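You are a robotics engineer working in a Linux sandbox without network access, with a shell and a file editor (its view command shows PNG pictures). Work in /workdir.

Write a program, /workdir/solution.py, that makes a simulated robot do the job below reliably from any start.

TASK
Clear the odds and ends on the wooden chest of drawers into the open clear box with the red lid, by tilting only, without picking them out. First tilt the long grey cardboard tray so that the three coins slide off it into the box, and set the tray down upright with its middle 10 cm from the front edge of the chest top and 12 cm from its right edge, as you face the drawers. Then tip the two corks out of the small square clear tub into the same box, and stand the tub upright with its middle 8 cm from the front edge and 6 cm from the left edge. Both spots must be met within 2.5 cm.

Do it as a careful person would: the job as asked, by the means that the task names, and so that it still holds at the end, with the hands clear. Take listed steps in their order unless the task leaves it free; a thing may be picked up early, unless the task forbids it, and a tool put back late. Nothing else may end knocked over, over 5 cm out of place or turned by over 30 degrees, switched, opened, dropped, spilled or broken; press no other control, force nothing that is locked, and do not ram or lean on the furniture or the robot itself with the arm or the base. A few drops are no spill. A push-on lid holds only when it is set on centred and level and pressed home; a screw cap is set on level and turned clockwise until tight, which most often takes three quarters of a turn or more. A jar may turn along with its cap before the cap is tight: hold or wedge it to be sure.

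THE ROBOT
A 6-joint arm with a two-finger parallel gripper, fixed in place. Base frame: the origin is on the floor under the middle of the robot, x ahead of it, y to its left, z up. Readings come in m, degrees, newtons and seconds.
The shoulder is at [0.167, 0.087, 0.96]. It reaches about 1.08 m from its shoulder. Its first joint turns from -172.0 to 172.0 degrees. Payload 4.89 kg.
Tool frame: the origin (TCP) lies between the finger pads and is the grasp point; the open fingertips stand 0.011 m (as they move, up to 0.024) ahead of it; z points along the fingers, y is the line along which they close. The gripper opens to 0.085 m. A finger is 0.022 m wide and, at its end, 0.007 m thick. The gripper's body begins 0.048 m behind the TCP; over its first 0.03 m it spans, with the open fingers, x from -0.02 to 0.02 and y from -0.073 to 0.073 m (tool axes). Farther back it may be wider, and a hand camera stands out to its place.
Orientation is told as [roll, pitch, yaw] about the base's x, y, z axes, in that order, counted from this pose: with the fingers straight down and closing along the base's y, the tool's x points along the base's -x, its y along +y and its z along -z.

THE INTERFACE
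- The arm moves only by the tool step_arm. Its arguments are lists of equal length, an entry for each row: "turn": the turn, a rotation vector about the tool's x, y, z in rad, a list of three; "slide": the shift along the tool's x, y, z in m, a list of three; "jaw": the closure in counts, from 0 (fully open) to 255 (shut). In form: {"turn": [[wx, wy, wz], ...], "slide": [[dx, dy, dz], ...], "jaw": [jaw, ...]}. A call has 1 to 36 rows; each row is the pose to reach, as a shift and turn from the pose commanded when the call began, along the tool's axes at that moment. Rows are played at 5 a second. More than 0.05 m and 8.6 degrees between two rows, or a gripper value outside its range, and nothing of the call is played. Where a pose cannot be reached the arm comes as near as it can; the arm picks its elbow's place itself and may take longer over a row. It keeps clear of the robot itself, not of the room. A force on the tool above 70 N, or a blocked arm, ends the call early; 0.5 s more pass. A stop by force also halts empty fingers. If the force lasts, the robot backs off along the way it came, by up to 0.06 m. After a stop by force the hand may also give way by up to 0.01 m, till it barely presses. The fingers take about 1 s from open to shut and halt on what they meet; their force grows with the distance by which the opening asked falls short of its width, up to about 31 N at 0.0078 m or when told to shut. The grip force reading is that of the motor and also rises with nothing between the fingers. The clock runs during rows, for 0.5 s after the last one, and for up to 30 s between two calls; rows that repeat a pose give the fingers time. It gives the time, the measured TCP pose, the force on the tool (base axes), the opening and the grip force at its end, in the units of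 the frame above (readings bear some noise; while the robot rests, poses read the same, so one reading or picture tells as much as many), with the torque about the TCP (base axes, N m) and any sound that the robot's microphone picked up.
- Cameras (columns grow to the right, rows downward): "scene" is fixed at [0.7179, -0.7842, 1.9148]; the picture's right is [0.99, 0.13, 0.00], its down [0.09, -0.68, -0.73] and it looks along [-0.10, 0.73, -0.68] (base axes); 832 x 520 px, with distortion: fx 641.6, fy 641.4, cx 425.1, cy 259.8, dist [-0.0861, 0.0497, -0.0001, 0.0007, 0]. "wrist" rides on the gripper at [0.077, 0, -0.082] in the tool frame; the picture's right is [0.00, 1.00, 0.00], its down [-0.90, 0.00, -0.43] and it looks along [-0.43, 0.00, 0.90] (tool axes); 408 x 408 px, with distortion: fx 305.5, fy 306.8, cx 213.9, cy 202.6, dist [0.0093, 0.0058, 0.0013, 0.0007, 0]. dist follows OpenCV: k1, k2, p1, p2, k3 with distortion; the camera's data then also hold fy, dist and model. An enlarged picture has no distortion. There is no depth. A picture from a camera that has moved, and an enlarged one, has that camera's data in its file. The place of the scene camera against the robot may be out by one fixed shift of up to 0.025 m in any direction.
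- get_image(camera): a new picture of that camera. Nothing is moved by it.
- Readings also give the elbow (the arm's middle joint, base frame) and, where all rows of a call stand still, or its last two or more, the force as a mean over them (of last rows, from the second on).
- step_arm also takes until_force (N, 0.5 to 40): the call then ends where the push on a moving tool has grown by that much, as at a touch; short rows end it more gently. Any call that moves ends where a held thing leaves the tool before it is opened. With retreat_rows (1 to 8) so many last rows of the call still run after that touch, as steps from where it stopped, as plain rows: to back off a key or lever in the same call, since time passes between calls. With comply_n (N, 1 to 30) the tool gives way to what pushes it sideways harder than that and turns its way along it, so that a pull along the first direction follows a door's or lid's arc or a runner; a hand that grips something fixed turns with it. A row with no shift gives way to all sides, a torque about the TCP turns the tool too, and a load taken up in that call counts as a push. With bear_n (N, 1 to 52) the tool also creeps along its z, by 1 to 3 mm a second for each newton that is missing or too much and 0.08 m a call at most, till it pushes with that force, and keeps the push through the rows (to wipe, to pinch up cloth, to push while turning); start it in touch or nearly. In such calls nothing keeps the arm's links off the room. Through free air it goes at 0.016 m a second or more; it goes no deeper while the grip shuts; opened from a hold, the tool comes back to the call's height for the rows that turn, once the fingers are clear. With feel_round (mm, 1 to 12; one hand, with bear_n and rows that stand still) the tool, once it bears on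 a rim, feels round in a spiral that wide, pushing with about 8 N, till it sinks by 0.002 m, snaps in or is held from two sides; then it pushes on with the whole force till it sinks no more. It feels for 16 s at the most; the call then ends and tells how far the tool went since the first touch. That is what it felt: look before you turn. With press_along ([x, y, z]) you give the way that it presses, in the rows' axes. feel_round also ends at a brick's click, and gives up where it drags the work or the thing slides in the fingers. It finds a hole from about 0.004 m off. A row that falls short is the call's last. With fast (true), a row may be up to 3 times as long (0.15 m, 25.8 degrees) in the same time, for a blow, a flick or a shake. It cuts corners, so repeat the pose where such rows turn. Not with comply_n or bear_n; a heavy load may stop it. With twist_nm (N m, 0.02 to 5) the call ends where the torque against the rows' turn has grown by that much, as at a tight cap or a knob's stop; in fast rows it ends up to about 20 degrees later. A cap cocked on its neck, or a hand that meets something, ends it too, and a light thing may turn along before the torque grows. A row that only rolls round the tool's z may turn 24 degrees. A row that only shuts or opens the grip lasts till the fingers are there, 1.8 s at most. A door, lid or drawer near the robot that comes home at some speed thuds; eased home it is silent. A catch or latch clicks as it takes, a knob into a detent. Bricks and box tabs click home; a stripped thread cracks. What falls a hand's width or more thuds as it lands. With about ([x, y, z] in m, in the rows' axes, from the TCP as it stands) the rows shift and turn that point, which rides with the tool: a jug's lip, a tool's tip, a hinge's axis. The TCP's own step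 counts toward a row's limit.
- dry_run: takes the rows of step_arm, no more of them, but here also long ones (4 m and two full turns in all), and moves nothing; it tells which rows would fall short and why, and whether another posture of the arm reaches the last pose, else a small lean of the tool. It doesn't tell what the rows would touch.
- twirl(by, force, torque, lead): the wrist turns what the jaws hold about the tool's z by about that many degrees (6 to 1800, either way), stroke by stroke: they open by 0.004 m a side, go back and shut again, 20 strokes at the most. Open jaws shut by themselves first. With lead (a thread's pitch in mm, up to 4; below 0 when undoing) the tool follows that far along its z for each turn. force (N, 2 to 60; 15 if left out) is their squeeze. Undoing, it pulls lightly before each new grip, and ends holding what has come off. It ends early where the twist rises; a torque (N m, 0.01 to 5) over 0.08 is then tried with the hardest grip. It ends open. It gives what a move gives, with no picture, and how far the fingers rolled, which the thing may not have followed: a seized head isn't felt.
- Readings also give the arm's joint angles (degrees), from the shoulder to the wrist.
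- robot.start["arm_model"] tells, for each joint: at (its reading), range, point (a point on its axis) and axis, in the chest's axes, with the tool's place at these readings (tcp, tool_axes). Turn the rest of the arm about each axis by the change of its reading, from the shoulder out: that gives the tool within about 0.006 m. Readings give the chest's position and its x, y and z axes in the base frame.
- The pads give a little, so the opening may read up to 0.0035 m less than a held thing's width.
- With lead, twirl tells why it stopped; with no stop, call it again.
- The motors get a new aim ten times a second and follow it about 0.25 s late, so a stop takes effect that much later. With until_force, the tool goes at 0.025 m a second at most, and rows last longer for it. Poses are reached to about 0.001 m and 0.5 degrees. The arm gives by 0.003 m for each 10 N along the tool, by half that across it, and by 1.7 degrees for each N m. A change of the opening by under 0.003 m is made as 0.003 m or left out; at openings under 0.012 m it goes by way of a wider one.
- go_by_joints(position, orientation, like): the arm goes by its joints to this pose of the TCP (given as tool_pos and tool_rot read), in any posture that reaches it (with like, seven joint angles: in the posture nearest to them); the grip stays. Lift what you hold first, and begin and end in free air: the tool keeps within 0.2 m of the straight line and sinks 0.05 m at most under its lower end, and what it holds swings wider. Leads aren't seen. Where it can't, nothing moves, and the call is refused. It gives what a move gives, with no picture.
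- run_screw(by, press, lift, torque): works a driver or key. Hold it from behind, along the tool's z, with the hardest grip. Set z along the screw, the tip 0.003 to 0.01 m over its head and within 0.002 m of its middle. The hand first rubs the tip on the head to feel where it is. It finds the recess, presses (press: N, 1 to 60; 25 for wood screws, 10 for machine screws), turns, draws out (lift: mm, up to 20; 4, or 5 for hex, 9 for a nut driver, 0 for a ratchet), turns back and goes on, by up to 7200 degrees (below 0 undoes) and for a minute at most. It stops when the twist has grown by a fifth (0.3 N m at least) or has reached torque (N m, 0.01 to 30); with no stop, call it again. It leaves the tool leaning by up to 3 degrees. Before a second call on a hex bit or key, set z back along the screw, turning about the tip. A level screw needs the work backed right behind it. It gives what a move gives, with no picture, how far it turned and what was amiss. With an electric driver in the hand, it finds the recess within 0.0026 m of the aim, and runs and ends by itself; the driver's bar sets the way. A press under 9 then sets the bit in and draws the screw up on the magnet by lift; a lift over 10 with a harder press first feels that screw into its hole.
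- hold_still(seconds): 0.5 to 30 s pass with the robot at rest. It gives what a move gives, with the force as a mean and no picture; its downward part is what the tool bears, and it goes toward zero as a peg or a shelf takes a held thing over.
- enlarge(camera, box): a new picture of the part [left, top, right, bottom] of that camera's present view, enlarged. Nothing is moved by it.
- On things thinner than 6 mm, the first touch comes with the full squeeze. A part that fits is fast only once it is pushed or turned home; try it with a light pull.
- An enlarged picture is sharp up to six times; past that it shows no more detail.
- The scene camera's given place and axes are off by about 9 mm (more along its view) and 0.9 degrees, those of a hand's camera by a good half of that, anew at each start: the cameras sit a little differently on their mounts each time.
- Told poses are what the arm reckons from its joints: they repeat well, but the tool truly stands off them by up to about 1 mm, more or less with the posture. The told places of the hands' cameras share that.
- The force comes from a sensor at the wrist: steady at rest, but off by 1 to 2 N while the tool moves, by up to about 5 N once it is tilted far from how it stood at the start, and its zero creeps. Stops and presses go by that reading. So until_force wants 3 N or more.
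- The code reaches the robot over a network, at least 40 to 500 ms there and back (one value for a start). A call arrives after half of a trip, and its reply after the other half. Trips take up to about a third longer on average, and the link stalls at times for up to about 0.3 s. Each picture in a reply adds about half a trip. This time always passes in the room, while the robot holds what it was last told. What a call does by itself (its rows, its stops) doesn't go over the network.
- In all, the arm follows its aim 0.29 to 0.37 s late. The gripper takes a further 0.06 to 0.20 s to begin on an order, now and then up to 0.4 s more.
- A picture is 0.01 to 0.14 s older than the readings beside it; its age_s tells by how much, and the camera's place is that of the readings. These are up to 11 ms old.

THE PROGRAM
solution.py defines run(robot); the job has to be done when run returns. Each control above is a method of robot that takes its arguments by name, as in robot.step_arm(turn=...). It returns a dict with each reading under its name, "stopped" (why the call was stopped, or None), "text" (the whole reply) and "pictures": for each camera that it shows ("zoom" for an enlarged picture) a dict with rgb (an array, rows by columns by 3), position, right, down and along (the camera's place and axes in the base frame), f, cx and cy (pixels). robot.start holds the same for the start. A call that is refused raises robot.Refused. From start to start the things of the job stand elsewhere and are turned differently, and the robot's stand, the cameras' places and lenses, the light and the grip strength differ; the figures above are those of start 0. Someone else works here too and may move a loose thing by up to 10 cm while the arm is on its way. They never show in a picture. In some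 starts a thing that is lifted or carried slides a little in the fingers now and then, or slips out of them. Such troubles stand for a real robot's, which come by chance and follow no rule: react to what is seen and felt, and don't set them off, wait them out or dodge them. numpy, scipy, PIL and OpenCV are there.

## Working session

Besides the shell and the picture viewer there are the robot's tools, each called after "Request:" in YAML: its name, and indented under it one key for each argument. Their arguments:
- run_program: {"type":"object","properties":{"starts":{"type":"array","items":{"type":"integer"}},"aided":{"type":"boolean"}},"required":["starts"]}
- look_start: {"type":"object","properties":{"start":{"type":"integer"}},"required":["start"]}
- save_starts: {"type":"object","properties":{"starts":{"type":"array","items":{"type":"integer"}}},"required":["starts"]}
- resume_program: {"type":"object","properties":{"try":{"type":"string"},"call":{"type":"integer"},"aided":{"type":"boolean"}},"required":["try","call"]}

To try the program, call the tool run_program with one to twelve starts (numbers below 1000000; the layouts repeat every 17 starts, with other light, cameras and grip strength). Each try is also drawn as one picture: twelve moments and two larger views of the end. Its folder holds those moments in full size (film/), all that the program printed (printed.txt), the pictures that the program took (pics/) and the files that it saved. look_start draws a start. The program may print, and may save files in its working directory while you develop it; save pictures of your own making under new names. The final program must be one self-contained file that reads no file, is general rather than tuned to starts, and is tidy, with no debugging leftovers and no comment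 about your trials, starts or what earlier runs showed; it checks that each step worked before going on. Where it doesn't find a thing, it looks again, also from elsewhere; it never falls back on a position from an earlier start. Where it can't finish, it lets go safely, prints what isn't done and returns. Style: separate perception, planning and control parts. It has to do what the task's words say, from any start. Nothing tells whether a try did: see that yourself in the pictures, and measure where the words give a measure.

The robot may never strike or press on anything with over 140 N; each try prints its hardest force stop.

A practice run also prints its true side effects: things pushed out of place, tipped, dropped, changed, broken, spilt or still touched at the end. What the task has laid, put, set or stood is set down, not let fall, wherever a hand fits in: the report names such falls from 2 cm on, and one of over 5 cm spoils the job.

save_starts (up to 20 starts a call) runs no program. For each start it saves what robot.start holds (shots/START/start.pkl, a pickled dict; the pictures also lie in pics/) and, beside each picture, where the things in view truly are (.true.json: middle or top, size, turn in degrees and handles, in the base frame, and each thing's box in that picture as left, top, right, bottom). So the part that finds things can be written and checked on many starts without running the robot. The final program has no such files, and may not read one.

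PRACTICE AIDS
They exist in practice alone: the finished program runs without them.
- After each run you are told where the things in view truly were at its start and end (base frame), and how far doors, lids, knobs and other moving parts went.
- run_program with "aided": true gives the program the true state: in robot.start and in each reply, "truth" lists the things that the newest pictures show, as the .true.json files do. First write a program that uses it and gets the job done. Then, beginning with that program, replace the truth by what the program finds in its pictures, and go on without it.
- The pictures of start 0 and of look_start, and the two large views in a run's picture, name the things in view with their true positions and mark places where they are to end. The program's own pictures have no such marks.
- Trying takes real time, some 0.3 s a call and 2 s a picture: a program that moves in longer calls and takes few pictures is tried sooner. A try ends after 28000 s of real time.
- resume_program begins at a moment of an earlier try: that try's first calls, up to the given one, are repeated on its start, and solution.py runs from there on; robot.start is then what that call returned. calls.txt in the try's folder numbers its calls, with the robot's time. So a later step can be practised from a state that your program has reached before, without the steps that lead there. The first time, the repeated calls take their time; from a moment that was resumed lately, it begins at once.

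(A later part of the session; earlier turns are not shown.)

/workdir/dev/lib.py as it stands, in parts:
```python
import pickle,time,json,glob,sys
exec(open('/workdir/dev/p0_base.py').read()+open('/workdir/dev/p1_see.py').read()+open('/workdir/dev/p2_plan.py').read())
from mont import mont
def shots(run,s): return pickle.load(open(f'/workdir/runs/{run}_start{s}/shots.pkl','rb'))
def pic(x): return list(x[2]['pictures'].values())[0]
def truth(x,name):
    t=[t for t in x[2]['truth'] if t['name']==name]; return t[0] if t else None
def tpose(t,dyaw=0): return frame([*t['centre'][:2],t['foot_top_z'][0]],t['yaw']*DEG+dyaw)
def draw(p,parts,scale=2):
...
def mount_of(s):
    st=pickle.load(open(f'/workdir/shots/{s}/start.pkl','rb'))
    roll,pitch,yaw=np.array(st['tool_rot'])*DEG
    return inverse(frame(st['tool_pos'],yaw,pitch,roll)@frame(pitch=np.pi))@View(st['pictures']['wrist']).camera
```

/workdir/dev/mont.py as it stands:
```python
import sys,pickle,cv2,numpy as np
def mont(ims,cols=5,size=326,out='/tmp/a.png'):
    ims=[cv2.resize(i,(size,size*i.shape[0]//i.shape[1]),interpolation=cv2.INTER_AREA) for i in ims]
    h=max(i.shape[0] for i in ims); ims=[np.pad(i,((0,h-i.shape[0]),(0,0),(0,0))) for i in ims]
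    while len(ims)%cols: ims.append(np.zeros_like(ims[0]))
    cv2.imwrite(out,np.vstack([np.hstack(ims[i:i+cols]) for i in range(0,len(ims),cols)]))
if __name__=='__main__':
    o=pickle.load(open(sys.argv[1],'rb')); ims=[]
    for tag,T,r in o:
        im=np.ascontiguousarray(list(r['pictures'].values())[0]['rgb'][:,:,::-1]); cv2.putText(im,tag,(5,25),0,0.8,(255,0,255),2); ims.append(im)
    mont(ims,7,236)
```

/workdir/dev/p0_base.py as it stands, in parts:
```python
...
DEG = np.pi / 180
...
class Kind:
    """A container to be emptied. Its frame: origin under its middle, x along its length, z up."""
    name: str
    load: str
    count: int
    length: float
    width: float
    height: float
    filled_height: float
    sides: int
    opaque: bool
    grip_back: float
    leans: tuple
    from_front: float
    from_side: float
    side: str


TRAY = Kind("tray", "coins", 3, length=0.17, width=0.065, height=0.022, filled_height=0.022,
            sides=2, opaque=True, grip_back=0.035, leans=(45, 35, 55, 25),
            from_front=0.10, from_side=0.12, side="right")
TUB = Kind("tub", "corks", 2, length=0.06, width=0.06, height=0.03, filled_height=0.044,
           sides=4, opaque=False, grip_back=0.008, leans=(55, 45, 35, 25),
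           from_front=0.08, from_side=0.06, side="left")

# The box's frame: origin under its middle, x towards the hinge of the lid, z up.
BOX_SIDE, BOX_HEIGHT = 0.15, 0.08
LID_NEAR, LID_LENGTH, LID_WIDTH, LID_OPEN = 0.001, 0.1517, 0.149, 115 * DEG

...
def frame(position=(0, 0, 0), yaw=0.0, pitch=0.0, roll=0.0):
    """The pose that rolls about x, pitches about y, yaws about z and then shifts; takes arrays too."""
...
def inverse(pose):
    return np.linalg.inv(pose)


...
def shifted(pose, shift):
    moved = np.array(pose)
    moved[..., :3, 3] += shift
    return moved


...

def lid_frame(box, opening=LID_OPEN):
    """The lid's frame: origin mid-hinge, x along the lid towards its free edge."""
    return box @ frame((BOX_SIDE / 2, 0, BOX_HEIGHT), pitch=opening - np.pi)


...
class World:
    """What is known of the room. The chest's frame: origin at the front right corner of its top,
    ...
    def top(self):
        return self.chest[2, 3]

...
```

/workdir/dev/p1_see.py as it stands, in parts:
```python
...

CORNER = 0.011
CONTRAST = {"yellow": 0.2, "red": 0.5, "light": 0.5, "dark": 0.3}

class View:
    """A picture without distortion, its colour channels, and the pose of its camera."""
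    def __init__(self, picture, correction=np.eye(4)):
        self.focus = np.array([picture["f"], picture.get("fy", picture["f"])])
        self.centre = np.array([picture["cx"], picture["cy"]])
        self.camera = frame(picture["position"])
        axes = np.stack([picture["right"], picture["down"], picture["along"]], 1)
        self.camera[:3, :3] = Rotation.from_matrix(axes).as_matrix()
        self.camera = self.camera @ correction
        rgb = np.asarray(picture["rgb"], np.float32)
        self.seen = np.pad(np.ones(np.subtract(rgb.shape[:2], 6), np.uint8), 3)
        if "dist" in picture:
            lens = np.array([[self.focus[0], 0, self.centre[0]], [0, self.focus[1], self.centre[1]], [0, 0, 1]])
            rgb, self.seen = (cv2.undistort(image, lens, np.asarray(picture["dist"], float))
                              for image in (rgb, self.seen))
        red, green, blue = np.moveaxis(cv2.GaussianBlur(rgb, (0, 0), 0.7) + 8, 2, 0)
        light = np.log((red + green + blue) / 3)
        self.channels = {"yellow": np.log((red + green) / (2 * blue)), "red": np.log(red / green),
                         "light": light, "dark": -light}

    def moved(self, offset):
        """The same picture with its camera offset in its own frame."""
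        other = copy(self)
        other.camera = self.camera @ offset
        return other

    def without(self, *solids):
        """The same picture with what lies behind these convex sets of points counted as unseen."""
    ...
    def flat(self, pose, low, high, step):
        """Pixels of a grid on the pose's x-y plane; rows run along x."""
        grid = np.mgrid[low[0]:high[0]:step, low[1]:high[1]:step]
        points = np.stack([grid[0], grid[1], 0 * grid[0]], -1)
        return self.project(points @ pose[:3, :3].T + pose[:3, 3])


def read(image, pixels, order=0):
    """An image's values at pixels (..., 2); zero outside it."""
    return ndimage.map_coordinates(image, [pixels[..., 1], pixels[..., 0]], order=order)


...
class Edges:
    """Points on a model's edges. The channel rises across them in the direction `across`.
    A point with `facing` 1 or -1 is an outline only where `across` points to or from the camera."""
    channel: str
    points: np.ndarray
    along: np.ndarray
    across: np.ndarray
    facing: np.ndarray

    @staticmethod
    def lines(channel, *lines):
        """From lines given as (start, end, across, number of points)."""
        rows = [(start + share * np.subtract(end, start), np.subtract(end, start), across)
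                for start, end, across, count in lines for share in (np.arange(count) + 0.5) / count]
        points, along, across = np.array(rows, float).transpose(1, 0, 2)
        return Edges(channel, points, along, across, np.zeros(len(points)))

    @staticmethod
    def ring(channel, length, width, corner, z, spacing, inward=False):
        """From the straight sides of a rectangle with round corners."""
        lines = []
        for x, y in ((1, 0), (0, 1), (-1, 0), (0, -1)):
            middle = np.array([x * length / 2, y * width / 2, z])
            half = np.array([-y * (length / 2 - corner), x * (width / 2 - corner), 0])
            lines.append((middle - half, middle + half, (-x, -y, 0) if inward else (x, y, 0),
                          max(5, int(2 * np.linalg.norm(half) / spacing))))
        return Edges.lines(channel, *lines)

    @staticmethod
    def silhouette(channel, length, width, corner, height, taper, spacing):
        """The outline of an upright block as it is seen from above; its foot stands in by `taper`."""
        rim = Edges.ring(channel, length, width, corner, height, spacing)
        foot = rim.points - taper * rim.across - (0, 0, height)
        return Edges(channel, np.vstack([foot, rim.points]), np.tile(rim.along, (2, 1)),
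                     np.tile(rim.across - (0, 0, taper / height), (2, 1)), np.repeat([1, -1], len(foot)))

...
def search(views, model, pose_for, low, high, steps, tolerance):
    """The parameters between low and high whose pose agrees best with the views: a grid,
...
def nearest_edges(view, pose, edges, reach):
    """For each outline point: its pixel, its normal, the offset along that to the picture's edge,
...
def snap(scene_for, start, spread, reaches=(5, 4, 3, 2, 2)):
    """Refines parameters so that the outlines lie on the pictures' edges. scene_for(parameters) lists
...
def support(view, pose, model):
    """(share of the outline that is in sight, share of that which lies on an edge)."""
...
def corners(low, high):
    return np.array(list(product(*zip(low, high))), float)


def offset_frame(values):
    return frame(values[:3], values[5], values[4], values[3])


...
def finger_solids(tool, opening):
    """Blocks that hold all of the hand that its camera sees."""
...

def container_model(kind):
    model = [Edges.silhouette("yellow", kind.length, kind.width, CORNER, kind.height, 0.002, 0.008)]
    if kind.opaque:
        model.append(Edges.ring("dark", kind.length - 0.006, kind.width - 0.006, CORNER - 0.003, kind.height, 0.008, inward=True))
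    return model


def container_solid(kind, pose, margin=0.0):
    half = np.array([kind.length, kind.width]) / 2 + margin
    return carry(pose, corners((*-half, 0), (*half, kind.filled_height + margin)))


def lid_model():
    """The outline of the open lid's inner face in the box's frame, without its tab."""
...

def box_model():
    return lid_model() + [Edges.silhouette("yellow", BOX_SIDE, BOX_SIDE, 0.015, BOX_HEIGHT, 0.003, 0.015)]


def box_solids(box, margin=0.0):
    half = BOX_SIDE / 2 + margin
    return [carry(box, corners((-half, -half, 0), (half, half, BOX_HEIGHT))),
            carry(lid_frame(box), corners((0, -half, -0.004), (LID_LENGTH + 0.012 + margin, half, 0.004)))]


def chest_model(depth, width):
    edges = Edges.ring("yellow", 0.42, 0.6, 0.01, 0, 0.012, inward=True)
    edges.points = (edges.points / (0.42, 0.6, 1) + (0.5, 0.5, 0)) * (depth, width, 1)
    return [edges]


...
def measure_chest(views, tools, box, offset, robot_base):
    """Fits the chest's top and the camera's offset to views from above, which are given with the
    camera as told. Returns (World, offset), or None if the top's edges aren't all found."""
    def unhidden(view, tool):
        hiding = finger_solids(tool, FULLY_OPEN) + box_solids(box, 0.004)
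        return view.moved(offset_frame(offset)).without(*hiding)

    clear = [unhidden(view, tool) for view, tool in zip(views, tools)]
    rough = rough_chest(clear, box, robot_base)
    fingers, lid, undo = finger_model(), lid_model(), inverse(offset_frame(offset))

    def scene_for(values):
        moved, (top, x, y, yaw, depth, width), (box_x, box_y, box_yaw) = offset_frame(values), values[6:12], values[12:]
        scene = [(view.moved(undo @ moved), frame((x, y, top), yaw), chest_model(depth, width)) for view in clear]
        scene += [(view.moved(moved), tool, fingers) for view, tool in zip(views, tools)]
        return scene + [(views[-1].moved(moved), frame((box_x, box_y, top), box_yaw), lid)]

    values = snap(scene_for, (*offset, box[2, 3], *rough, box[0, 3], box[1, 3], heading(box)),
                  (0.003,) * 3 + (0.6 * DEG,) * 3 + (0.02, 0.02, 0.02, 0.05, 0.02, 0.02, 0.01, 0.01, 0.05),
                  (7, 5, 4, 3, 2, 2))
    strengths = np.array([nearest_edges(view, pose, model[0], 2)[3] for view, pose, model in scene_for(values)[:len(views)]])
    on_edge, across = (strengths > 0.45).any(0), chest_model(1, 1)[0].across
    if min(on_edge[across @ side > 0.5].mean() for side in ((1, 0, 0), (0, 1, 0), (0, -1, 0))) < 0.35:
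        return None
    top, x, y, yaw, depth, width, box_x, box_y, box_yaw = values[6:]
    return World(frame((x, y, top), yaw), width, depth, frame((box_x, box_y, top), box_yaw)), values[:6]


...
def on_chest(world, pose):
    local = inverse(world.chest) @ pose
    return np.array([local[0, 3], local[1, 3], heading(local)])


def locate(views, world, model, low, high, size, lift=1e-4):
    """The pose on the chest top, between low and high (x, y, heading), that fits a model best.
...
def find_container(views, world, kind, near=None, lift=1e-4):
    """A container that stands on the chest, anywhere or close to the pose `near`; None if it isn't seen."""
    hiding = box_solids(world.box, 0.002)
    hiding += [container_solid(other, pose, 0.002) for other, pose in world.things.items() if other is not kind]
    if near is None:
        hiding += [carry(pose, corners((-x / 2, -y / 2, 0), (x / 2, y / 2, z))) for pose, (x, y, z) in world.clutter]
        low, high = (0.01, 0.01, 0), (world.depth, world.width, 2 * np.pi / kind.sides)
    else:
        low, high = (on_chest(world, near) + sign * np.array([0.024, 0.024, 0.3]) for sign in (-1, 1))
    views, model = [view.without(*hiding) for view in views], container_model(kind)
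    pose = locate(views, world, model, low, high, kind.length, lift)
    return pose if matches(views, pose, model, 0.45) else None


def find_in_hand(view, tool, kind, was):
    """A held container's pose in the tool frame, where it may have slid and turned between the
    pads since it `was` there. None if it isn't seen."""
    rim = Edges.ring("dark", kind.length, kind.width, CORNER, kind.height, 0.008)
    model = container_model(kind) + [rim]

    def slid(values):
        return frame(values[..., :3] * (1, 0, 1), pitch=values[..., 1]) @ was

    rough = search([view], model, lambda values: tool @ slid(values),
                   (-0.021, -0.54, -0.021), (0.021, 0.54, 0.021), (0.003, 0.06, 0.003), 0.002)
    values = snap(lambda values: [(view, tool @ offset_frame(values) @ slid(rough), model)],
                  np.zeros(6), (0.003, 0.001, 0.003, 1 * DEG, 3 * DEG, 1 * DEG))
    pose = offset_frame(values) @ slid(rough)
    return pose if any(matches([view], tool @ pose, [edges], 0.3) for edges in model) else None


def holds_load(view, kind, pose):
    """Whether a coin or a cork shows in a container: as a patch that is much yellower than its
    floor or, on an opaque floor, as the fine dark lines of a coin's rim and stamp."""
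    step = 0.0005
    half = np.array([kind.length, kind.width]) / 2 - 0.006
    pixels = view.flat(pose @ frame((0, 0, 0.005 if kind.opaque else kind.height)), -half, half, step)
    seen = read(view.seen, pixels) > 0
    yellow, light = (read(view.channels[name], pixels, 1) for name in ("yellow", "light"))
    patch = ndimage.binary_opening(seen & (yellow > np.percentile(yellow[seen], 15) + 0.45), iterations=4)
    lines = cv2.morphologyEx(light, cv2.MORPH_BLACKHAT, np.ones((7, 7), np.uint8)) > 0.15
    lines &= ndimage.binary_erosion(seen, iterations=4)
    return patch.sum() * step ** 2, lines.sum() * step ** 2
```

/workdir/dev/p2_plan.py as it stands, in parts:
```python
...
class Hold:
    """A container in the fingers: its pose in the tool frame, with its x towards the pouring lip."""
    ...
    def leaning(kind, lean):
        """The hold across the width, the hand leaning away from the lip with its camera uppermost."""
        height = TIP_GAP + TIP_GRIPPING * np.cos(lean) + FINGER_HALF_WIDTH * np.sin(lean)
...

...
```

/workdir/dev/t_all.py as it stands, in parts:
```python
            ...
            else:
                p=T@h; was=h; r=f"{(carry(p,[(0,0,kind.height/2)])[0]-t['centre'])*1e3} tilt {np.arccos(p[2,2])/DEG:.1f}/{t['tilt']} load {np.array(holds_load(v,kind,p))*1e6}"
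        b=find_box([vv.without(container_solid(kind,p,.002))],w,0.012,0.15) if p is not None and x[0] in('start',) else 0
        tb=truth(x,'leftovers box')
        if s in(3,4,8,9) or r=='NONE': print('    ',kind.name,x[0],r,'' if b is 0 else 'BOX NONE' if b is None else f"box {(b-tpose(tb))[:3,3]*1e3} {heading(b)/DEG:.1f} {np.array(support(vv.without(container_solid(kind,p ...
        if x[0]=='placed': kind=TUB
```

View /tmp/a.png

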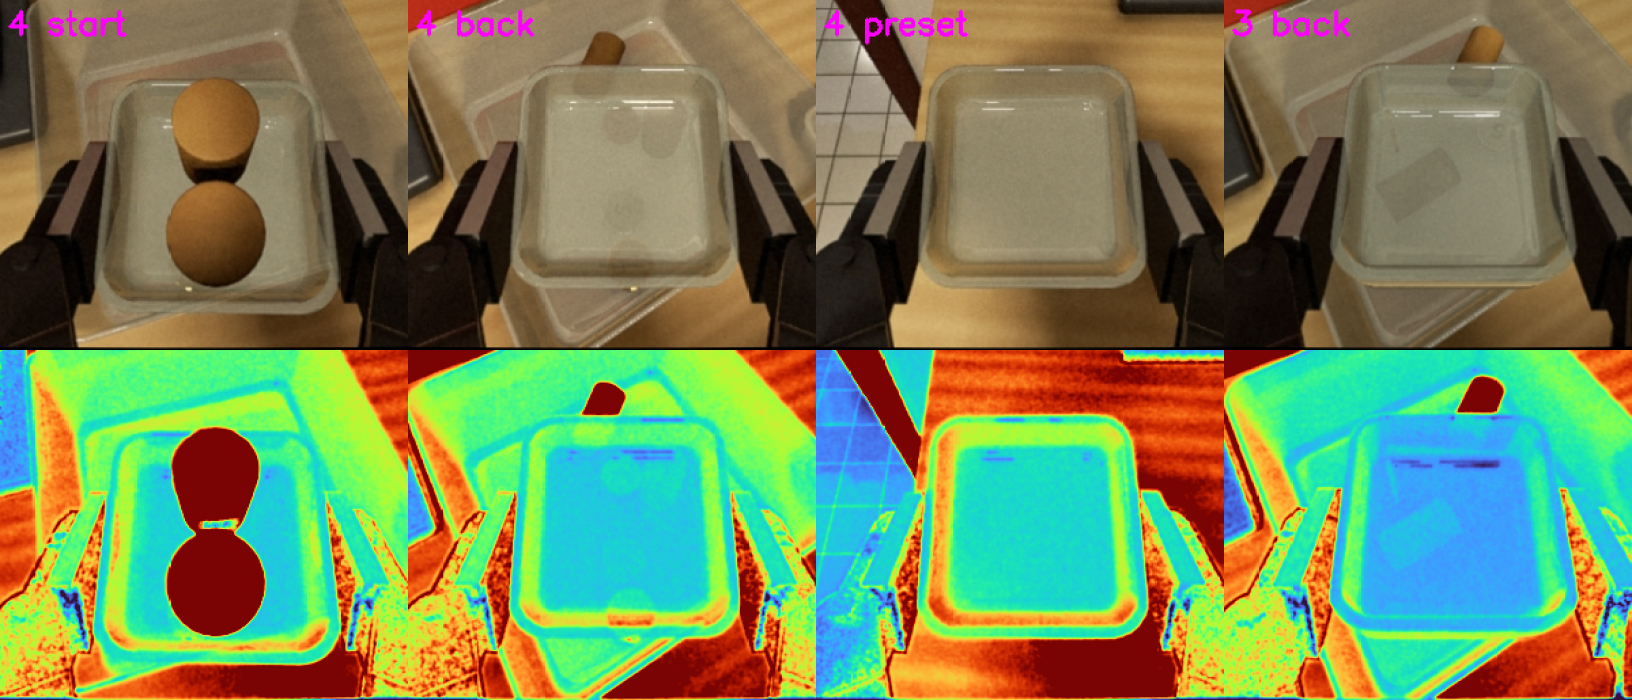

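```bash
cd /workdir/dev && python - <<'E'
s=open('p1_see.py').read()
a=s.index('    @staticmethod\n    def ring'); b=s.index('    @staticmethod\n    def silhouette')
s=s[:a]+'''    @staticmethod
    def ring(channel, length, width, corner, z, spacing, inward=False):
        """From a rectangle with round corners."""
        inner, rows = np.array([length / 2 - corner, width / 2 - corner, 0]), []
        for quarter in range(4):
            out, on = np.rint(frame(yaw=quarter * np.pi / 2)[:3, :2].T)
            count = max(5, int(2 * abs(on @ inner) / spacing))
            rows += [(inner * (out + share * on), out) for share in np.linspace(-1, 1, count)]
            rows += [(inner * (out + on), np.cos(turn) * out + np.sin(turn) * on) for turn in (30 * DEG, 60 * DEG)]
        centres, outward = np.array(rows).transpose(1, 0, 2)
        return Edges(channel, centres + corner * outward + (0, 0, z), np.cross((0, 0, 1), outward),
                     -outward if inward else outward, np.zeros(len(rows)))

'''+s[b:]
s=s.replace('CONTRAST = {"yellow": 0.2,','CONTRAST = {"yellow": 0.2, "tint": 0.08,')
s=s.replace('''        self.channels = {"yellow": np.log((red + green) / (2 * blue)), "red": np.log(red / green),
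                         "light": light, "dark": -light}''','''        yellow = np.log((red + green) / (2 * blue))
        self.channels = {"yellow": yellow, "tint": cv2.GaussianBlur(yellow, (0, 0), 1.0),
                         "red": np.log(red / green), "light": light, "dark": -light}''')
s=s.replace('''    edges = Edges.ring("yellow", 0.42, 0.6, 0.01, 0, 0.012, inward=True)
    edges.points = (edges.points / (0.42, 0.6, 1) + (0.5, 0.5, 0)) * (depth, width, 1)
    return [edges]''','''    """The front, left, back and right edge of the top."""
    ends = np.array([(0, 0, 0), (0, width, 0), (depth, width, 0), (depth, 0, 0)])
    return [Edges.lines("yellow", (start, end, np.cross(end - start, (0, 0, 1)) / np.linalg.norm(end - start), 40))
            for start, end in zip(ends, np.roll(ends, -1, 0))]''')
a=s.index('    strengths = np.array([nearest_edges(view, pose, model[0], 2)'); b=s.index('    top, x, y, yaw, depth, width, box_x')
s=s[:a]+'''    on_edge = np.any([[nearest_edges(view, pose, edges, 2)[3] > 0.45 for edges in model]
                      for view, pose, model in scene_for(values)[:len(views)]], axis=0)
    if on_edge.mean(1)[[0, 1, 3]].min() < 0.35:
        return None
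'''+s[b:]
open('p1_see.py','w').write(s)
E
cat > t_cal4.py <<'E'
from lib import *
np.set_printoptions(precision=1,suppress=True,linewidth=200)
offs=pickle.load(open('offs.pkl','rb')); ims=[]
def ring(ch,L,W,nL,nW,r,z,inward=False):
    e=Edges.ring(ch,nL,nW,0.01,0,0.006,inward); out=e.across*(-1 if inward else 1)
    c=e.points-0.01*out; c[:,0]*=(L/2-r)/(nL/2-.01); c[:,1]*=(W/2-r)/(nW/2-.01); e.points=c+r*out+(0,0,z); return e
R1=[];R2=[]
for s in (3,4,5,7,8,10):
    o=shots('009',s); M=mount_of(s)
    def items(name,sel):
        r=[]
        for x in sel:
            v=View(pic(x)); T=v.camera@inverse(M); v=v.moved(offset_frame(offs[s])).without(*finger_solids(T,x[3])); r.append((v,tpose(truth(x,name)),x))
        return r
    tr=items('egg tray',[o[2],o[3],o[8]]); tu=items('small tub',[o[9],o[10],o[15]])
    def tray(val):
        L,W,r,t,t2=val[:5]; m=[ring('yellow',L,W,.17,.065,r,.022),ring('dark',L-2*t,W-2*t,.17,.065,r-t,.022,True),ring('dark',L-2*t2,W-2*t2,.17,.065,r,.022)]
        return [(v,shifted(p,(*val[5+2*i:7+2*i],0)),m) for i,(v,p,x) in enumerate(tr)]
    v1=snap(tray,(.17,.065,.011,.003,0)+(0,)*6,(.003,)*11,(6,5,4,3,2,2))
    def tub(val):
        L,r,t,F,fr,fz=val[:6]; m=[ring('yellow',L,L,.06,.06,r,.03),ring('tint',L-2*t,L-2*t,.06,.06,r-t,.03,True),ring('tint',F,F,.06,.06,fr,fz)]
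        return [(v,shifted(p,(*val[6+2*i:8+2*i],0)),m) for i,(v,p,x) in enumerate(tu)]
    v2=snap(tub,(.06,.011,.003,.05,.006,.004)+(0,)*6,(.003,)*12,(8,6,5,4,3,2,2))
    print(s,v1[:5]*1e3,v2[:6]*1e3)
    if s==4:
        ims+=[draw(pic(tu[i][2]),[tub(v2)[i]])[330:,180:680] for i in (1,2)]+[draw(pic(tr[1][2]),[tray(v1)[1]])[:486,180:680]]
mont(ims,3,500)
E
python t_cal4.py
```

```text
3 [172.3  66.3  12.9   3.1   0.2] [61.  10.4  3.  52.5  6.4  9.3]
4 [171.3  65.8  12.8   3.    0.2] [60.7 10.5  3.  52.5  6.9  8.9]
5 [171.3  65.8  12.7   3.    0.2] [60.1  9.9  2.8 52.8  6.   6.6]
7 [170.8  66.2  12.8   2.9   0.2] [60.8 10.3  2.9 52.4  6.2  9.4]
8 [170.2  65.3  12.5   2.9   0.1] [60.  10.1  2.7 52.5  5.   6.4]
10 [172.5  66.5  13.    3.2   0.2] [61.2 10.5  3.1 52.9  5.9  8.5]
```

View /tmp/a.png

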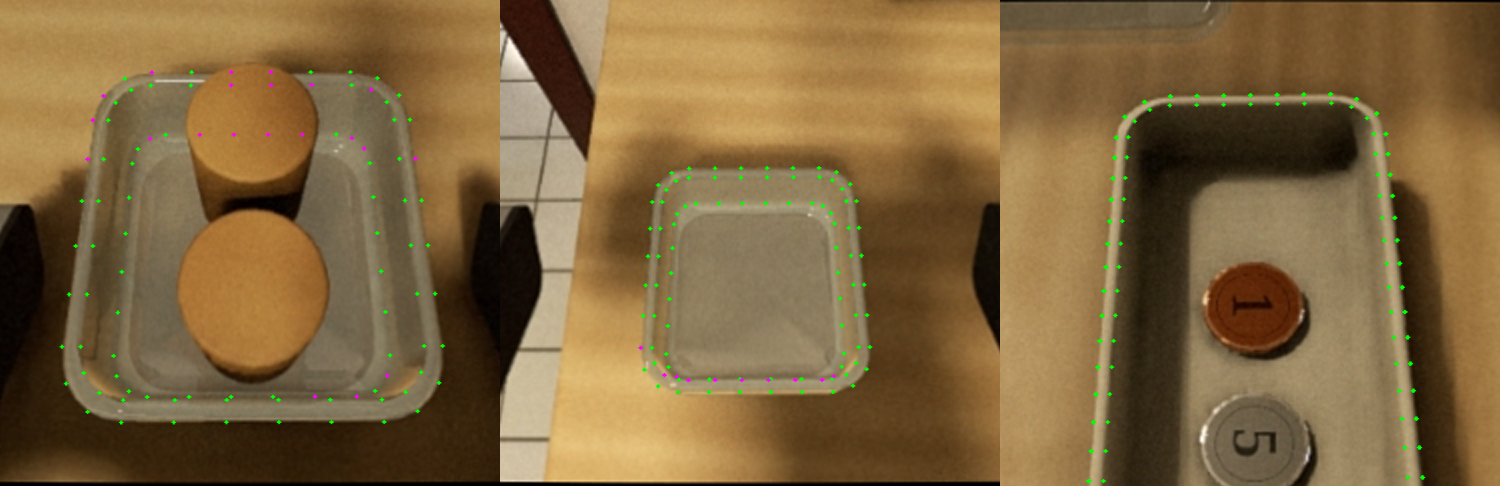

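```bash
cd /workdir/dev && python - <<'E'
s=open('p1_see.py').read()
a=s.index('def container_model'); b=s.index('def container_solid')
s=s[:a]+'''def container_model(kind, close, squeeze=0.0):
    """A container's outline; from close by, also the inner edge of its rim and a clear one's floor."""
    length, width = kind.length, kind.width - squeeze

    def ring(channel, inset, z, inward):
        return Edges.ring(channel, length - 2 * inset, width - 2 * inset, kind.corner - inset, z, 0.008, inward)

    model = [Edges.silhouette("yellow", length, width, kind.corner, kind.height, 0.002, 0.008)]
    if kind.opaque:
        model.append(ring("dark", WALL, kind.height, True))
    elif close:
        model += [ring("tint", WALL, kind.height, True), ring("tint", WALL + 0.001, 0.008, False)]
    return model


'''+s[b:]
s=s.replace('CORNER = 0.011\n','')
s=s.replace("for view in views], container_model(kind)","for view in views], container_model(kind, near is not None)")
s=s.replace('''    rim = Edges.ring("dark", kind.length, kind.width, CORNER, kind.height, 0.008)
    model = container_model(kind) + [rim]
''','''    model = container_model(kind, True, SQUEEZE if kind.opaque else 0)
    model[0].channel = "tint"
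    model.append(Edges.ring("dark", kind.length, kind.width-(SQUEEZE if kind.opaque else 0), kind.corner, kind.height, 0.008))
''')
open('p1_see.py','w').write(s)
s=open('p0_base.py').read()
s=s.replace("    filled_height: float\n","    filled_height: float\n    corner: float\n").replace("length=0.17, width=0.065, height=0.022, filled_height=0.022,","length=0.171, width=0.0658, height=0.022, filled_height=0.022, corner=0.0125,").replace("length=0.06, width=0.06, height=0.03, filled_height=0.044,","length=0.0605, width=0.0605, height=0.03, filled_height=0.044, corner=0.01,")
s=s.replace("# The box's frame","WALL = 0.003\nSQUEEZE=0.002\n\n# The box's frame")
open('p0_base.py','w').write(s)
s=open('t_all.py').read()
s=s.replace("container_model(kind)","container_model(kind,True)").replace("'' if b is 0 else","'' if isinstance(b,int) else").replace("if s in(3,4,8,9) or r=='NONE'","if s!=6 and (x[0] not in('hover','down','placed') or s==3 or r=='NONE')").replace(" load {np.array(holds_load(v,kind,p))*1e6}","")
open('t_all.py','w').write(s)
E
python t_all.py 2>&1 | grep -v clutter
```

```text
     tray hover [ 0.  -0.7  0.4] 0.0 [ 87. 100.] load [900. 262.]  t 0.1
     tray down [ 0.2 -0.3  0.4] -0.0 [75.9 96.3] load [941. 333.]  t 0.1
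     tray start [ 0.4  0.3 -0.3] tilt 0.6/0 BOX NONE t 0.4
     tray back [0.  1.6 0.3] tilt 7.1/6  t 0.4
     tray preset [ 0.4 -0.4  0.9] tilt 6.1/6  t 0.4
     tray placed [ 0.7 -0.2  0.6] 0.1 [89.8 99. ] load [0. 0.]  t 0.1
     tub hover [-0.5  0.2  0.8] 0.3 [100.   86.9] load [879.5  48.2]  t 0.1
     tub down [-0.8  0.1  0.6] 0.0 [100.   78.6] load [996.5 115. ]  t 0.1
     tub start [-0.1  1.4 -0.5] tilt 0.8/0 box [2.  0.9 0.6] 0.3 [50. 75.] t 0.3
     tub back [-0.9  0.8 -0.1] tilt 3.7/2  t 0.3
     tub preset [-0.6 -0.1  0.4] tilt 1.6/3  t 0.3
     tub placed [-0.7  0.6  0.5] 0.4 [100.   91.7] load [0. 0.]  t 0.1
     tray start [ 0.4  1.5 -0.5] tilt 0.9/0 box [ 0.6 -0.9  0.2] -0.4 [37.5 72.7] t 0.6
     tray back [ 0.3  1.6 -1. ] tilt 0.7/0  t 0.4
     tray preset [ 0.1  0.6 -0.1] tilt 0.8/0  t 0.4
     tub start [-2.3  0.5 -1.8] tilt 4.2/4 box [0.1 0.8 0.2] 0.2 [54.5 83.3] t 0.3
     tub back [-1.9  0.6 -0.4] tilt 9.8/10  t 0.3
     tub preset [-1.7  0.2 -0.7] tilt 11.5/11  t 0.2
     tray start [-0.5 -0.2 -1.8] tilt 1.4/0 box [-0.6 -3.4  3.1] 0.9 [36.4 87.5] t 0.5
     tray back [-0.6 -0.7 -2.8] tilt 1.4/0  t 0.4
     tray preset [-0.1 -1.1 -2.4] tilt 1.7/0  t 0.4
     tub start NONE box [-0.7 -4.6  3.1] 1.0 [44.3 79.5] t 0.3
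     tub back [ 0.1 -1.7 -1.5] tilt 2.9/0  t 0.2
     tub preset [-0.7  0.6 -1.3] tilt 2.7/0  t 0.3
     tray start [-0.8  0.9 -0.7] tilt 0.9/0 box [-0.4 -2.3  1.6] 0.7 [36.4 81.2] t 0.5
     tray back [-0.2  0.3 -0.6] tilt 0.5/0  t 0.4
     tray preset [-1.   0.5 -0.1] tilt 0.9/1  t 0.4
     tub start [-2.4  0.5 -0.5] tilt 0.3/1 box [-0.3  1.2  1.6] -0.0 [54.5 89.6] t 0.3
     tub back [-2.   0.6 -1.1] tilt 0.8/0  t 0.2
     tub preset [-1.5  0.6 -0.4] tilt 1.4/0  t 0.2
     tray start [ 0.4  0.7 -1.9] tilt 2.1/1 box [ 0.9 -2.2  4.1] 0.4 [36.4 81.2] t 0.5
     tray back [-0.1  0.9 -2.1] tilt 1.8/0  t 0.5
     tray preset [ 0.7 -0.8 -1.6] tilt 2.2/1  t 0.5
     tub start [ 0.8 -1.6 -0.5] tilt 0.2/0 box [ 0.1 -2.4  4.1] -0.1 [44.3 69.2] t 0.3
     tub back [ 0.6 -1.   0.2] tilt 0.8/0  t 0.3
     tub preset [0.7 2.4 0.1] tilt 0.5/0  t 0.3
     tray start [ 0.1  2.2 -0.9] tilt 22.1/21 BOX NONE t 0.5
     tray start [ 1.1 -2.5 -1.8] tilt 2.5/0 box [ 2.6 -1.  -1. ] 0.6 [36.4 62.5] t 0.5
     tray back [ 1.2 -1.  -1.6] tilt 1.6/0  t 0.4
     tray preset [ 1.6 -1.1 -1.6] tilt 1.4/0  t 0.4
     tub start [-1.2 -1.1 -1.6] tilt 0.6/1 box [ 2.2 -1.8 -1. ] -0.6 [54.5 70.8] t 0.3
     tub back [-1.4 -0.7 -1.7] tilt 0.7/0  t 0.2
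     tub preset [-0.9 -1.  -1.1] tilt 1.3/1  t 0.3
```

```bash
cd /workdir/dev && cat > v6.py <<'E'
from lib import *
np.set_printoptions(precision=2,suppress=True,linewidth=200)
offs=pickle.load(open('offs.pkl','rb')); ims=[]; im2=[]
for s,i,k,n in ((3,4,TRAY,'egg tray'),(10,4,TRAY,'egg tray'),(5,11,TUB,'small tub')):
    o=shots('009',s); x=o[i]; M=mount_of(s); v0=View(pic(x)); T=v0.camera@inverse(M); v0=v0.moved(offset_frame(offs[s]))
    hold=Hold.leaning(Kind(**{**k.__dict__}),45*DEG if k is TRAY else 55*DEG)
    import lib
    m=lib.matches; lib.matches=lambda *a:True
    h=find_in_hand(v0,T,k,hold.pose); lib.matches=m
    model=container_model(k,True); model[0].channel='tint'
    print([support(v0,T@h,[e]) for e in model])
    v=v0.without(*finger_solids(T,x[3]),container_solid(k,T@h,.002)); b=tpose(truth(x,'leftovers box'),np.pi/2)
    ims.append(draw(pic(x),[(v,b,box_model()),(v0,T@h,model)],1.33)); print(support(v,b,box_model()))
    im2.append(cv2.applyColorMap(np.clip((v.channels['tint']-.05)/0.7*255,0,255).astype(np.uint8),cv2.COLORMAP_TURBO))
mont(ims+im2,3,480)
E
python v6.py
```

```text
[(np.float64(0.7592592592592593), np.float64(0.3170731707317073)), (np.float64(0.7592592592592593), np.float64(0.6341463414634146))]
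(np.float64(0.3409090909090909), np.float64(0.4))
[(np.float64(0.7962962962962963), np.float64(0.27906976744186046)), (np.float64(0.7962962962962963), np.float64(0.4186046511627907))]
(np.float64(0.36363636363636365), np.float64(0.46875))
[(np.float64(1.0), np.float64(0.5)), (np.float64(1.0), np.float64(0.4642857142857143)), (np.float64(1.0), np.float64(0.35714285714285715))]
(np.float64(0.42045454545454547), np.float64(0.5945945945945946))
```

View /tmp/a.png

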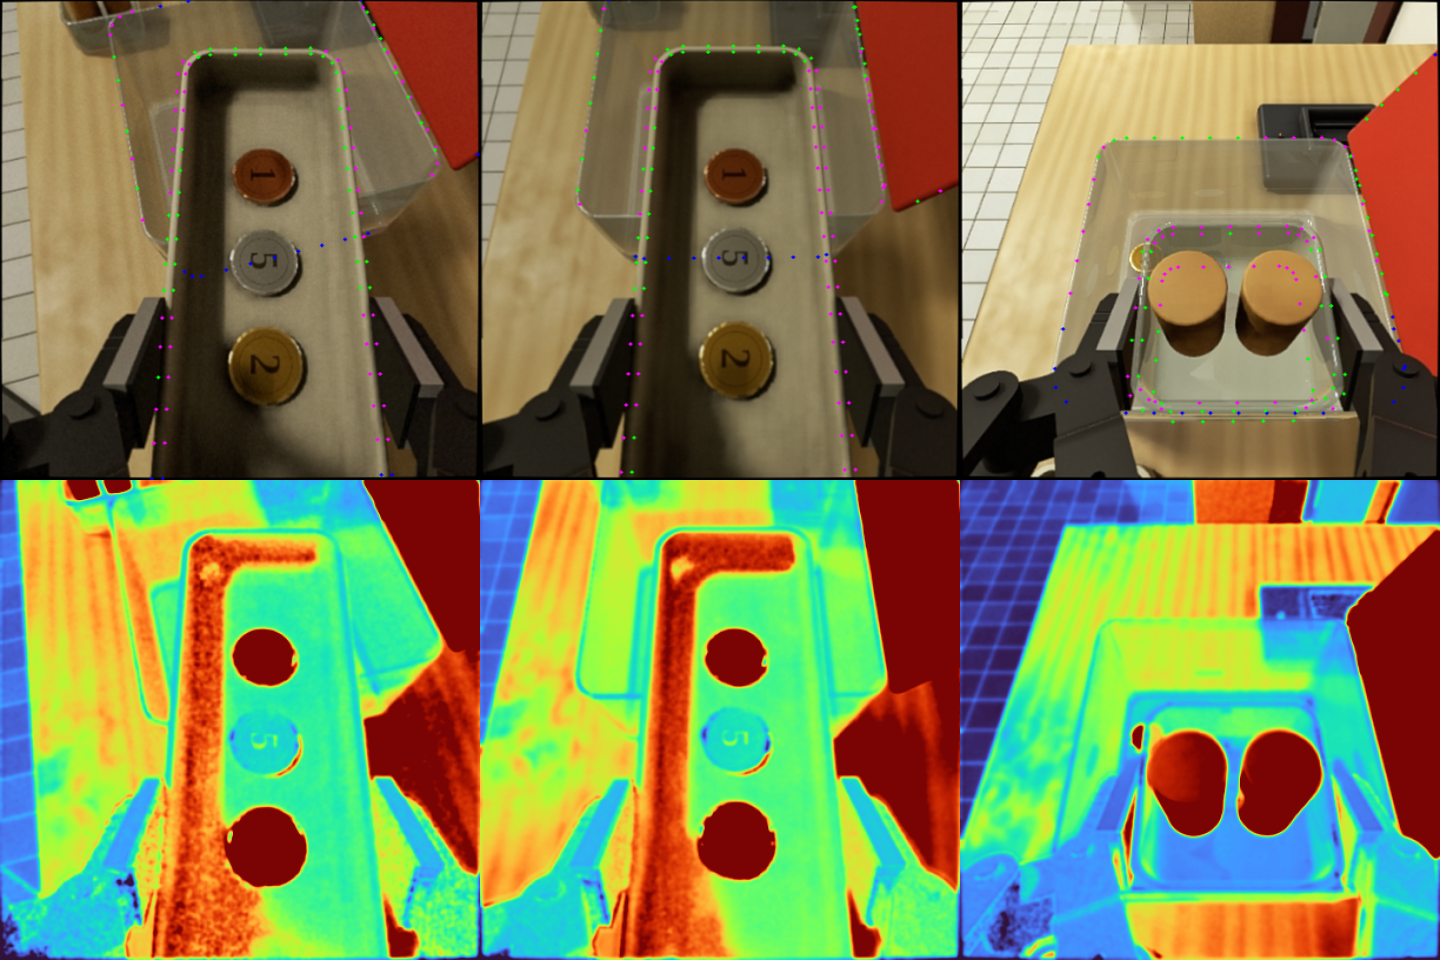

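```bash
cd /workdir/dev && python - <<'E'
s=open('p1_see.py').read()
a=s.index('def box_model'); b=s.index('def box_solids')
s=s[:a]+'''def box_model():
    """The lid's outline and both edges of the box's rim."""
    return lid_model() + [Edges.ring("tint", BOX_SIDE - 2 * inset, BOX_SIDE - 2 * inset, BOX_CORNER - inset,
                                     BOX_HEIGHT, 0.012, inward=inset > 0) for inset in (0, WALL)]


'''+s[b:]
a=s.index('def find_in_hand'); b=s.index('def holds_load')
s=s[:a]+'''def find_in_hand(view, tool, kind, was):
    """A held container's pose in the tool frame, where it may have slid and turned between the
    pads since it `was` there. None if it isn't seen."""
    model = held_model(kind)

    def slid(values):
        return frame(values[..., :3] * (1, 0, 1), pitch=values[..., 1]) @ was

    def refined(rough):
        return offset_frame(snap(lambda values: [(view, tool @ offset_frame(values) @ rough, model)],
                                 np.zeros(6), (0.003, 0.001, 0.003, 1 * DEG, 3 * DEG, 1 * DEG))) @ rough

    best = search([view], model, lambda values: tool @ slid(values),
                  (-0.021, -0.54, -0.021), (0.021, 0.54, 0.021), (0.003, 0.06, 0.003), 0.002)
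    poses = refined(was), refined(slid(best))
    on_edge = [support(view, tool @ pose, model)[1] for pose in poses]
    print('   [%.2f %.2f]'%tuple(on_edge),end='')
    return poses[np.argmax(on_edge)] if max(on_edge) > 0.4 else None


'''+s[b:]
s=s.replace('def container_solid','''def held_model(kind):
    """The same against any background, with the rim also as a bright edge."""
    squeeze = SQUEEZE if kind.opaque else 0.0
    model = container_model(kind, True, squeeze)
    model[0].channel = "tint"
    return model + [Edges.ring("dark", kind.length, kind.width - squeeze, kind.corner, kind.height, 0.008)]


def container_solid''')
open('p1_see.py','w').write(s)
s=open('p0_base.py').read()
s=s.replace("BOX_SIDE, BOX_HEIGHT = 0.15, 0.08","BOX_SIDE, BOX_HEIGHT, BOX_CORNER = 0.15, 0.08, 0.012")
open('p0_base.py','w').write(s)
E
python t_all.py 2>&1 | grep -v clutter | grep -E "start|NONE"
```

```text
   [0.79 0.80]     tray start [ 0.4  0.3 -0.3] tilt 0.6/0 BOX NONE t 0.4
   [0.69 0.71]     tub start [-0.1  1.4 -0.5] tilt 0.8/0 BOX NONE t 0.4
   [0.78 0.79]     tray start [ 0.4  1.5 -0.5] tilt 0.9/0 BOX NONE t 0.5
   [0.65 0.77]     tub start [-2.3  0.5 -1.8] tilt 4.2/4 BOX NONE t 0.5
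   [0.76 0.73]     tray start [-1.  -0.4 -0.3] tilt 0.3/0 box [-0.7 -2.9  3.1] 0.1 [45.8 87.9] t 0.5
   [0.48 0.41]     tub start [-0.2 -1.8 -0.1] tilt 1.1/0 box [-0.9 -3.4  3.1] 0.4 [47.9 76.8] t 0.4
   [0.80 0.81]     tray start [-0.8  0.9 -0.7] tilt 0.9/0 box [-0.7 -2.   1.6] 0.6 [47.9 82.6] t 0.4
   [0.71 0.71]     tub start [-2.5  0.5 -0.4] tilt 0.7/1 box [-0.2  1.1  1.6] 0.0 [56.9 65.9] t 0.4
   [0.76 0.74]     tray start [-0.   1.1 -0.1] tilt 0.8/1 box [ 0.6 -1.9  4.1] -0.2 [47.2 82.4] t 0.7
   [0.62 0.59]     tub start [ 0.8 -1.6 -0.4] tilt 0.3/0 box [ 0.6 -2.1  4.1] 0.0 [50.7 74. ] t 0.5
   [0.13 0.75]     tray start [ 0.1  2.2 -0.9] tilt 22.1/21 BOX NONE t 0.6
   [0.77 0.69]     tray start [ 0.6  0.1 -0.7] tilt 0.2/0 BOX NONE t 0.5
   [0.74 0.75]     tub start [-1.2 -1.1 -1.6] tilt 0.6/1 BOX NONE t 0.3
```

```bash
cd /workdir/dev && cat > v7.py <<'E'
from lib import *
np.set_printoptions(precision=2,suppress=True,linewidth=200)
offs=pickle.load(open('offs.pkl','rb')); ims=[]; im2=[]
for s,i,k,n in ((3,4,TRAY,'egg tray'),(10,4,TRAY,'egg tray'),(3,11,TUB,'small tub')):
    o=shots('009',s); x=o[i]; M=mount_of(s); v0=View(pic(x)); T=v0.camera@inverse(M); v0=v0.moved(offset_frame(offs[s]))
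    hold=Hold.leaning(k,45*DEG if k is TRAY else 55*DEG)
    h=find_in_hand(v0,T,k,hold.pose)
    v=v0.without(*finger_solids(T,x[3]),container_solid(k,T@h,.002)); b=tpose(truth(x,'leftovers box'),np.pi/2)
    w=World(frame(b[:3,3]+[-.17,-.3,0]),.6,.425,b); was=on_chest(w,b); span=np.array([.012,.012,.072])
    b2=locate([v],w,box_model(),was-span,was+span,.3)
    ims.append(draw(pic(x),[(v,b2,box_model())],2)[:560]); print((b2-b)[:3,3]*1e3,[np.array(support(v,b2,[e])) for e in box_model()])
mont(ims,3,540)
E
python v7.py
```

```text
   [0.81 0.76][ 0.94 -1.06  0.  ] [array([0.21, 0.3 ]), array([0.58, 0.36]), array([0.56, 0.37])]
   [0.75 0.71][-0.91 -0.71  0.01] [array([0.29, 0.21]), array([0.54, 0.58]), array([0.54, 0.42])]
   [0.70 0.72][1.62 3.71 0.01] [array([0.42, 0.6 ]), array([0.62, 0.47]), array([0.65, 0.16])]
```

View /tmp/a.png

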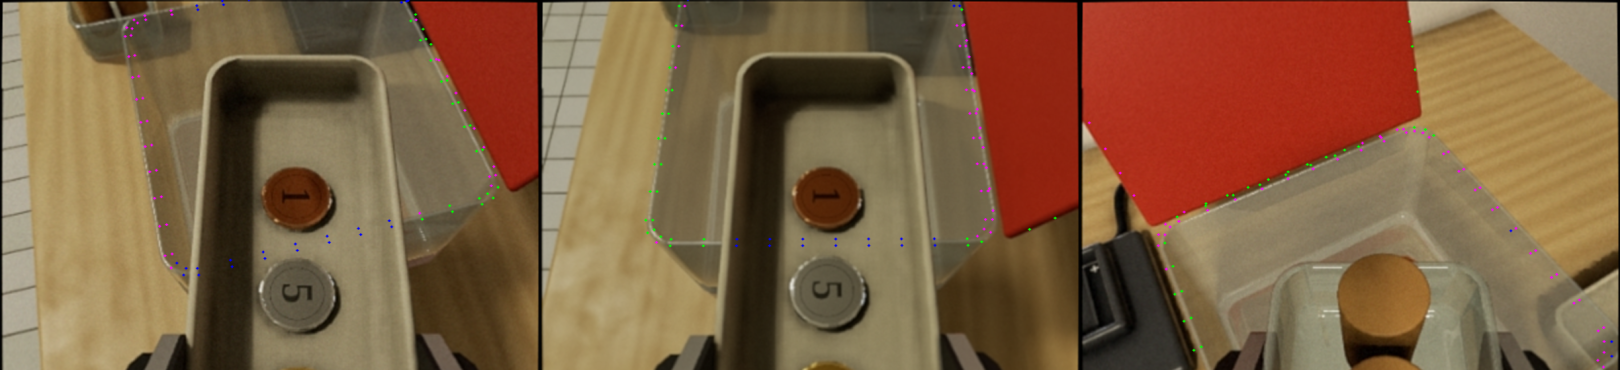

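```bash
cd /workdir/dev && cat > t_cal5.py <<'E'
from lib import *
import lib
np.set_printoptions(precision=1,suppress=True,linewidth=200)
offs=pickle.load(open('offs.pkl','rb')); ims=[]
def ring(ch,L,W,nL,nW,r,z,inward=False):
    e=Edges.ring(ch,nL,nW,0.01,0,0.006,inward); out=e.across*(-1 if inward else 1)
    c=e.points-0.01*out; c[:,0]*=(L/2-r)/(nL/2-.01); c[:,1]*=(W/2-r)/(nW/2-.01); e.points=c+r*out+(0,0,z); return e
for s in (3,4,5,7,8,10):
    o=shots('009',s); M=mount_of(s); it=[]
    for i in (0,1,4,6,11,13):
        x=o[i]; v=View(pic(x)); T=v.camera@inverse(M); v=v.moved(offset_frame(offs[s])); so=finger_solids(T,x[3])
        if i>1:
            k=TRAY if i<8 else TUB; so.append(container_solid(k,T@find_in_hand(v,T,k,Hold.leaning(k,45*DEG if k is TRAY else 55*DEG).pose),.002))
        it.append((v.without(*so),tpose(truth(x,'leftovers box'),np.pi/2),x))
    def sc(val):
        L,r,t,z,near,length,width,dz,dx=val[:9]
        lib.LID_NEAR,lib.LID_LENGTH,lib.LID_WIDTH=near,length,width
        lm=lid_model(); lm[0].points=lm[0].points+lid_frame(np.eye(4))[:3,2]*dz
        m=[ring('tint',L,L,.15,.15,r,z),ring('tint',L-2*t,L-2*t,.15,.15,r-t,z,True)]+lm
        return [(v,shifted(p,(*val[9+2*i:11+2*i],0)),m) for i,(v,p,x) in enumerate(it)]
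    v1=snap(sc,(.152,.012,.003,.08,0.001,.1517,.149,0,0)+(0,)*12,(.003,)*9+(.0005,)*12,(8,6,5,4,3,2,2))
    print('\n',s,v1[:8]*1e3,[round(support(*q)[1],2) for q in sc(v1)])
E
python t_cal5.py | grep -v '^   \['
```

```text
 3 [153.5  13.5   2.6  78.7   3.2 152.9 148.8   0.7] [np.float64(0.58), np.float64(0.68), np.float64(0.9), np.float64(0.92), np.float64(0.69), np.float64(0.71)]
 4 [152.2  12.5   2.7  79.4   1.3 151.6 149.8   0. ] [np.float64(0.59), np.float64(0.69), np.float64(0.85), np.float64(0.87), np.float64(0.62), np.float64(0.56)]
 5 [152.4  12.8   2.9  79.1   2.8 151.7 148.5   0.6] [np.float64(0.58), np.float64(0.68), np.float64(0.88), np.float64(0.88), np.float64(0.8), np.float64(0.84)]
 7 [152.2  12.6   2.7  79.8   1.5 152.1 149.8   0. ] [np.float64(0.59), np.float64(0.7), np.float64(0.87), np.float64(0.89), np.float64(0.62), np.float64(0.58)]
 8 [152.2  13.7   3.2  79.5   2.6 152.3 148.7   1. ] [np.float64(0.58), np.float64(0.7), np.float64(0.85), np.float64(0.81), np.float64(0.82), np.float64(0.85)]
 10 [152.8  14.2   3.3  79.9   1.9 151.5 149.1  -1.1] [np.float64(0.58), np.float64(0.69), np.float64(0.82), np.float64(0.8), np.float64(0.57), np.float64(0.57)]
```

```bash
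cd /workdir/dev && python - <<'E'
s=open('p0_base.py').read()
s=s.replace("0.15, 0.08, 0.012","0.152, 0.08, 0.013").replace("LID_NEAR, LID_LENGTH, LID_WIDTH, LID_OPEN = 0.001, 0.1517, 0.149, 115 * DEG","LID_HINGE, LID_NEAR, LID_LENGTH, LID_WIDTH, LID_OPEN = 0.075, 0.002, 0.152, 0.149, 115 * DEG")
s=s.replace("box @ frame((BOX_SIDE / 2, 0, BOX_HEIGHT), pitch=opening - np.pi)","box @ frame((LID_HINGE, 0, BOX_HEIGHT), pitch=LID_OPEN - np.pi)").replace("def lid_frame(box, opening=LID_OPEN):","def lid_frame(box):")
open('p0_base.py','w').write(s)
s=open('p1_see.py').read()
s=s.replace("    print('   [%.2f %.2f]'%tuple(on_edge),end='')\n","")
open('p1_see.py','w').write(s)
E
cat > t_load.py <<'E'
from lib import *
np.set_printoptions(precision=2,suppress=True,linewidth=200)
offs=pickle.load(open('offs.pkl','rb'))
for s in (3,4,5,7,8,10):
    o=shots('009',s); M=mount_of(s); out=[]; bx=[]
    for i in (2,4,6,7,8,9,11,13,14,15):
        x=o[i]; v=View(pic(x)); T=v.camera@inverse(M); v=v.moved(offset_frame(offs[s])); k,n=(TRAY,'egg tray') if i<9 else (TUB,'small tub')
        p=tpose(truth(x,n)) if x[0] in('hover','placed') else T@find_in_hand(v,T,k,Hold.leaning(k,45*DEG if k is TRAY else 55*DEG).pose)
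        half = np.array([k.length, k.width]) / 2 - 0.006
        px = v.flat(p @ frame((0, 0, 0.005 if k.opaque else k.height)), -half, half, .0005); seen=read(v.seen,px)>0
        y=read(v.channels['yellow'],px,1); y=np.where(seen,y-np.percentile(y[seen],15),0)
        out.append(ndimage.grey_erosion(y,(17,17)).max())
        if x[0]=='start':
            vv=v.without(*finger_solids(T,x[3]),container_solid(k,p,.002)); b=tpose(truth(x,'leftovers box'),np.pi/2)
            for d in ((0,0),(.03,0),(0,.03),(-.06,.03),(.03,-.07)):
                w=World(frame(b[:3,3]+[-.17,-.3,0]),.6,.425,shifted(b,(*d,0))); was=on_chest(w,w.box); span=np.array([.012,.012,.072])
                b2=locate([vv],w,box_model(),was-span,was+span,.3,.002); bx.append(support(vv,b2,box_model())[1])
            t0=time.time();span=np.array([.108,.108,.5]); b2=locate([vv],w,box_model(),was-span,was+span,.3,.002); bx+=[np.linalg.norm((b2-b)[:3,3])*1e3,time.time()-t0]
    print(s,np.array(out)); print('     ',np.array(bx))
E
python t_load.py
```

```text
3 [1.   1.   0.35 0.32 0.32 0.92 0.72 0.06 0.08 0.06]
      [0.72 0.29 0.56 0.22 0.3  1.5  0.37 0.54 0.26 0.32 0.13 0.11 1.95 0.25]
4 [0.99 0.99 0.33 0.3  0.34 0.94 0.73 0.07 0.1  0.05]
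      [0.9  0.24 0.71 0.24 0.16 0.67 0.37 0.61 0.32 0.62 0.18 0.24 1.42 0.32]
5 [1.01 0.98 0.38 0.35 0.34 0.95 0.67 0.18 0.13 0.1 ]
      [0.93 0.18 0.75 0.21 0.1  0.74 0.34 0.83 0.11 0.45 0.19 0.   1.21 0.43]
7 [1.01 0.99 0.38 0.32 0.32 0.96 0.74 0.06 0.08 0.06]
      [0.94 0.14 0.74 0.2  0.   1.03 0.27 0.55 0.24 0.59 0.13 0.13 1.07 0.45]
8 [0.98 0.98 0.34 0.29 0.31 0.94 0.62 0.16 0.09 0.13]
      [0.84 0.11 0.71 0.22 0.12 1.37 0.44 0.81 0.17 0.5  0.17 0.14 1.13 0.29]
10 [1.05 1.05 0.36 0.32 0.33 0.96 0.73 0.08 0.09 0.06]
      [0.86 0.16 0.71 0.24 0.1  0.37 0.4  0.6  0.19 0.6  0.1  0.23 0.87 0.26]
```

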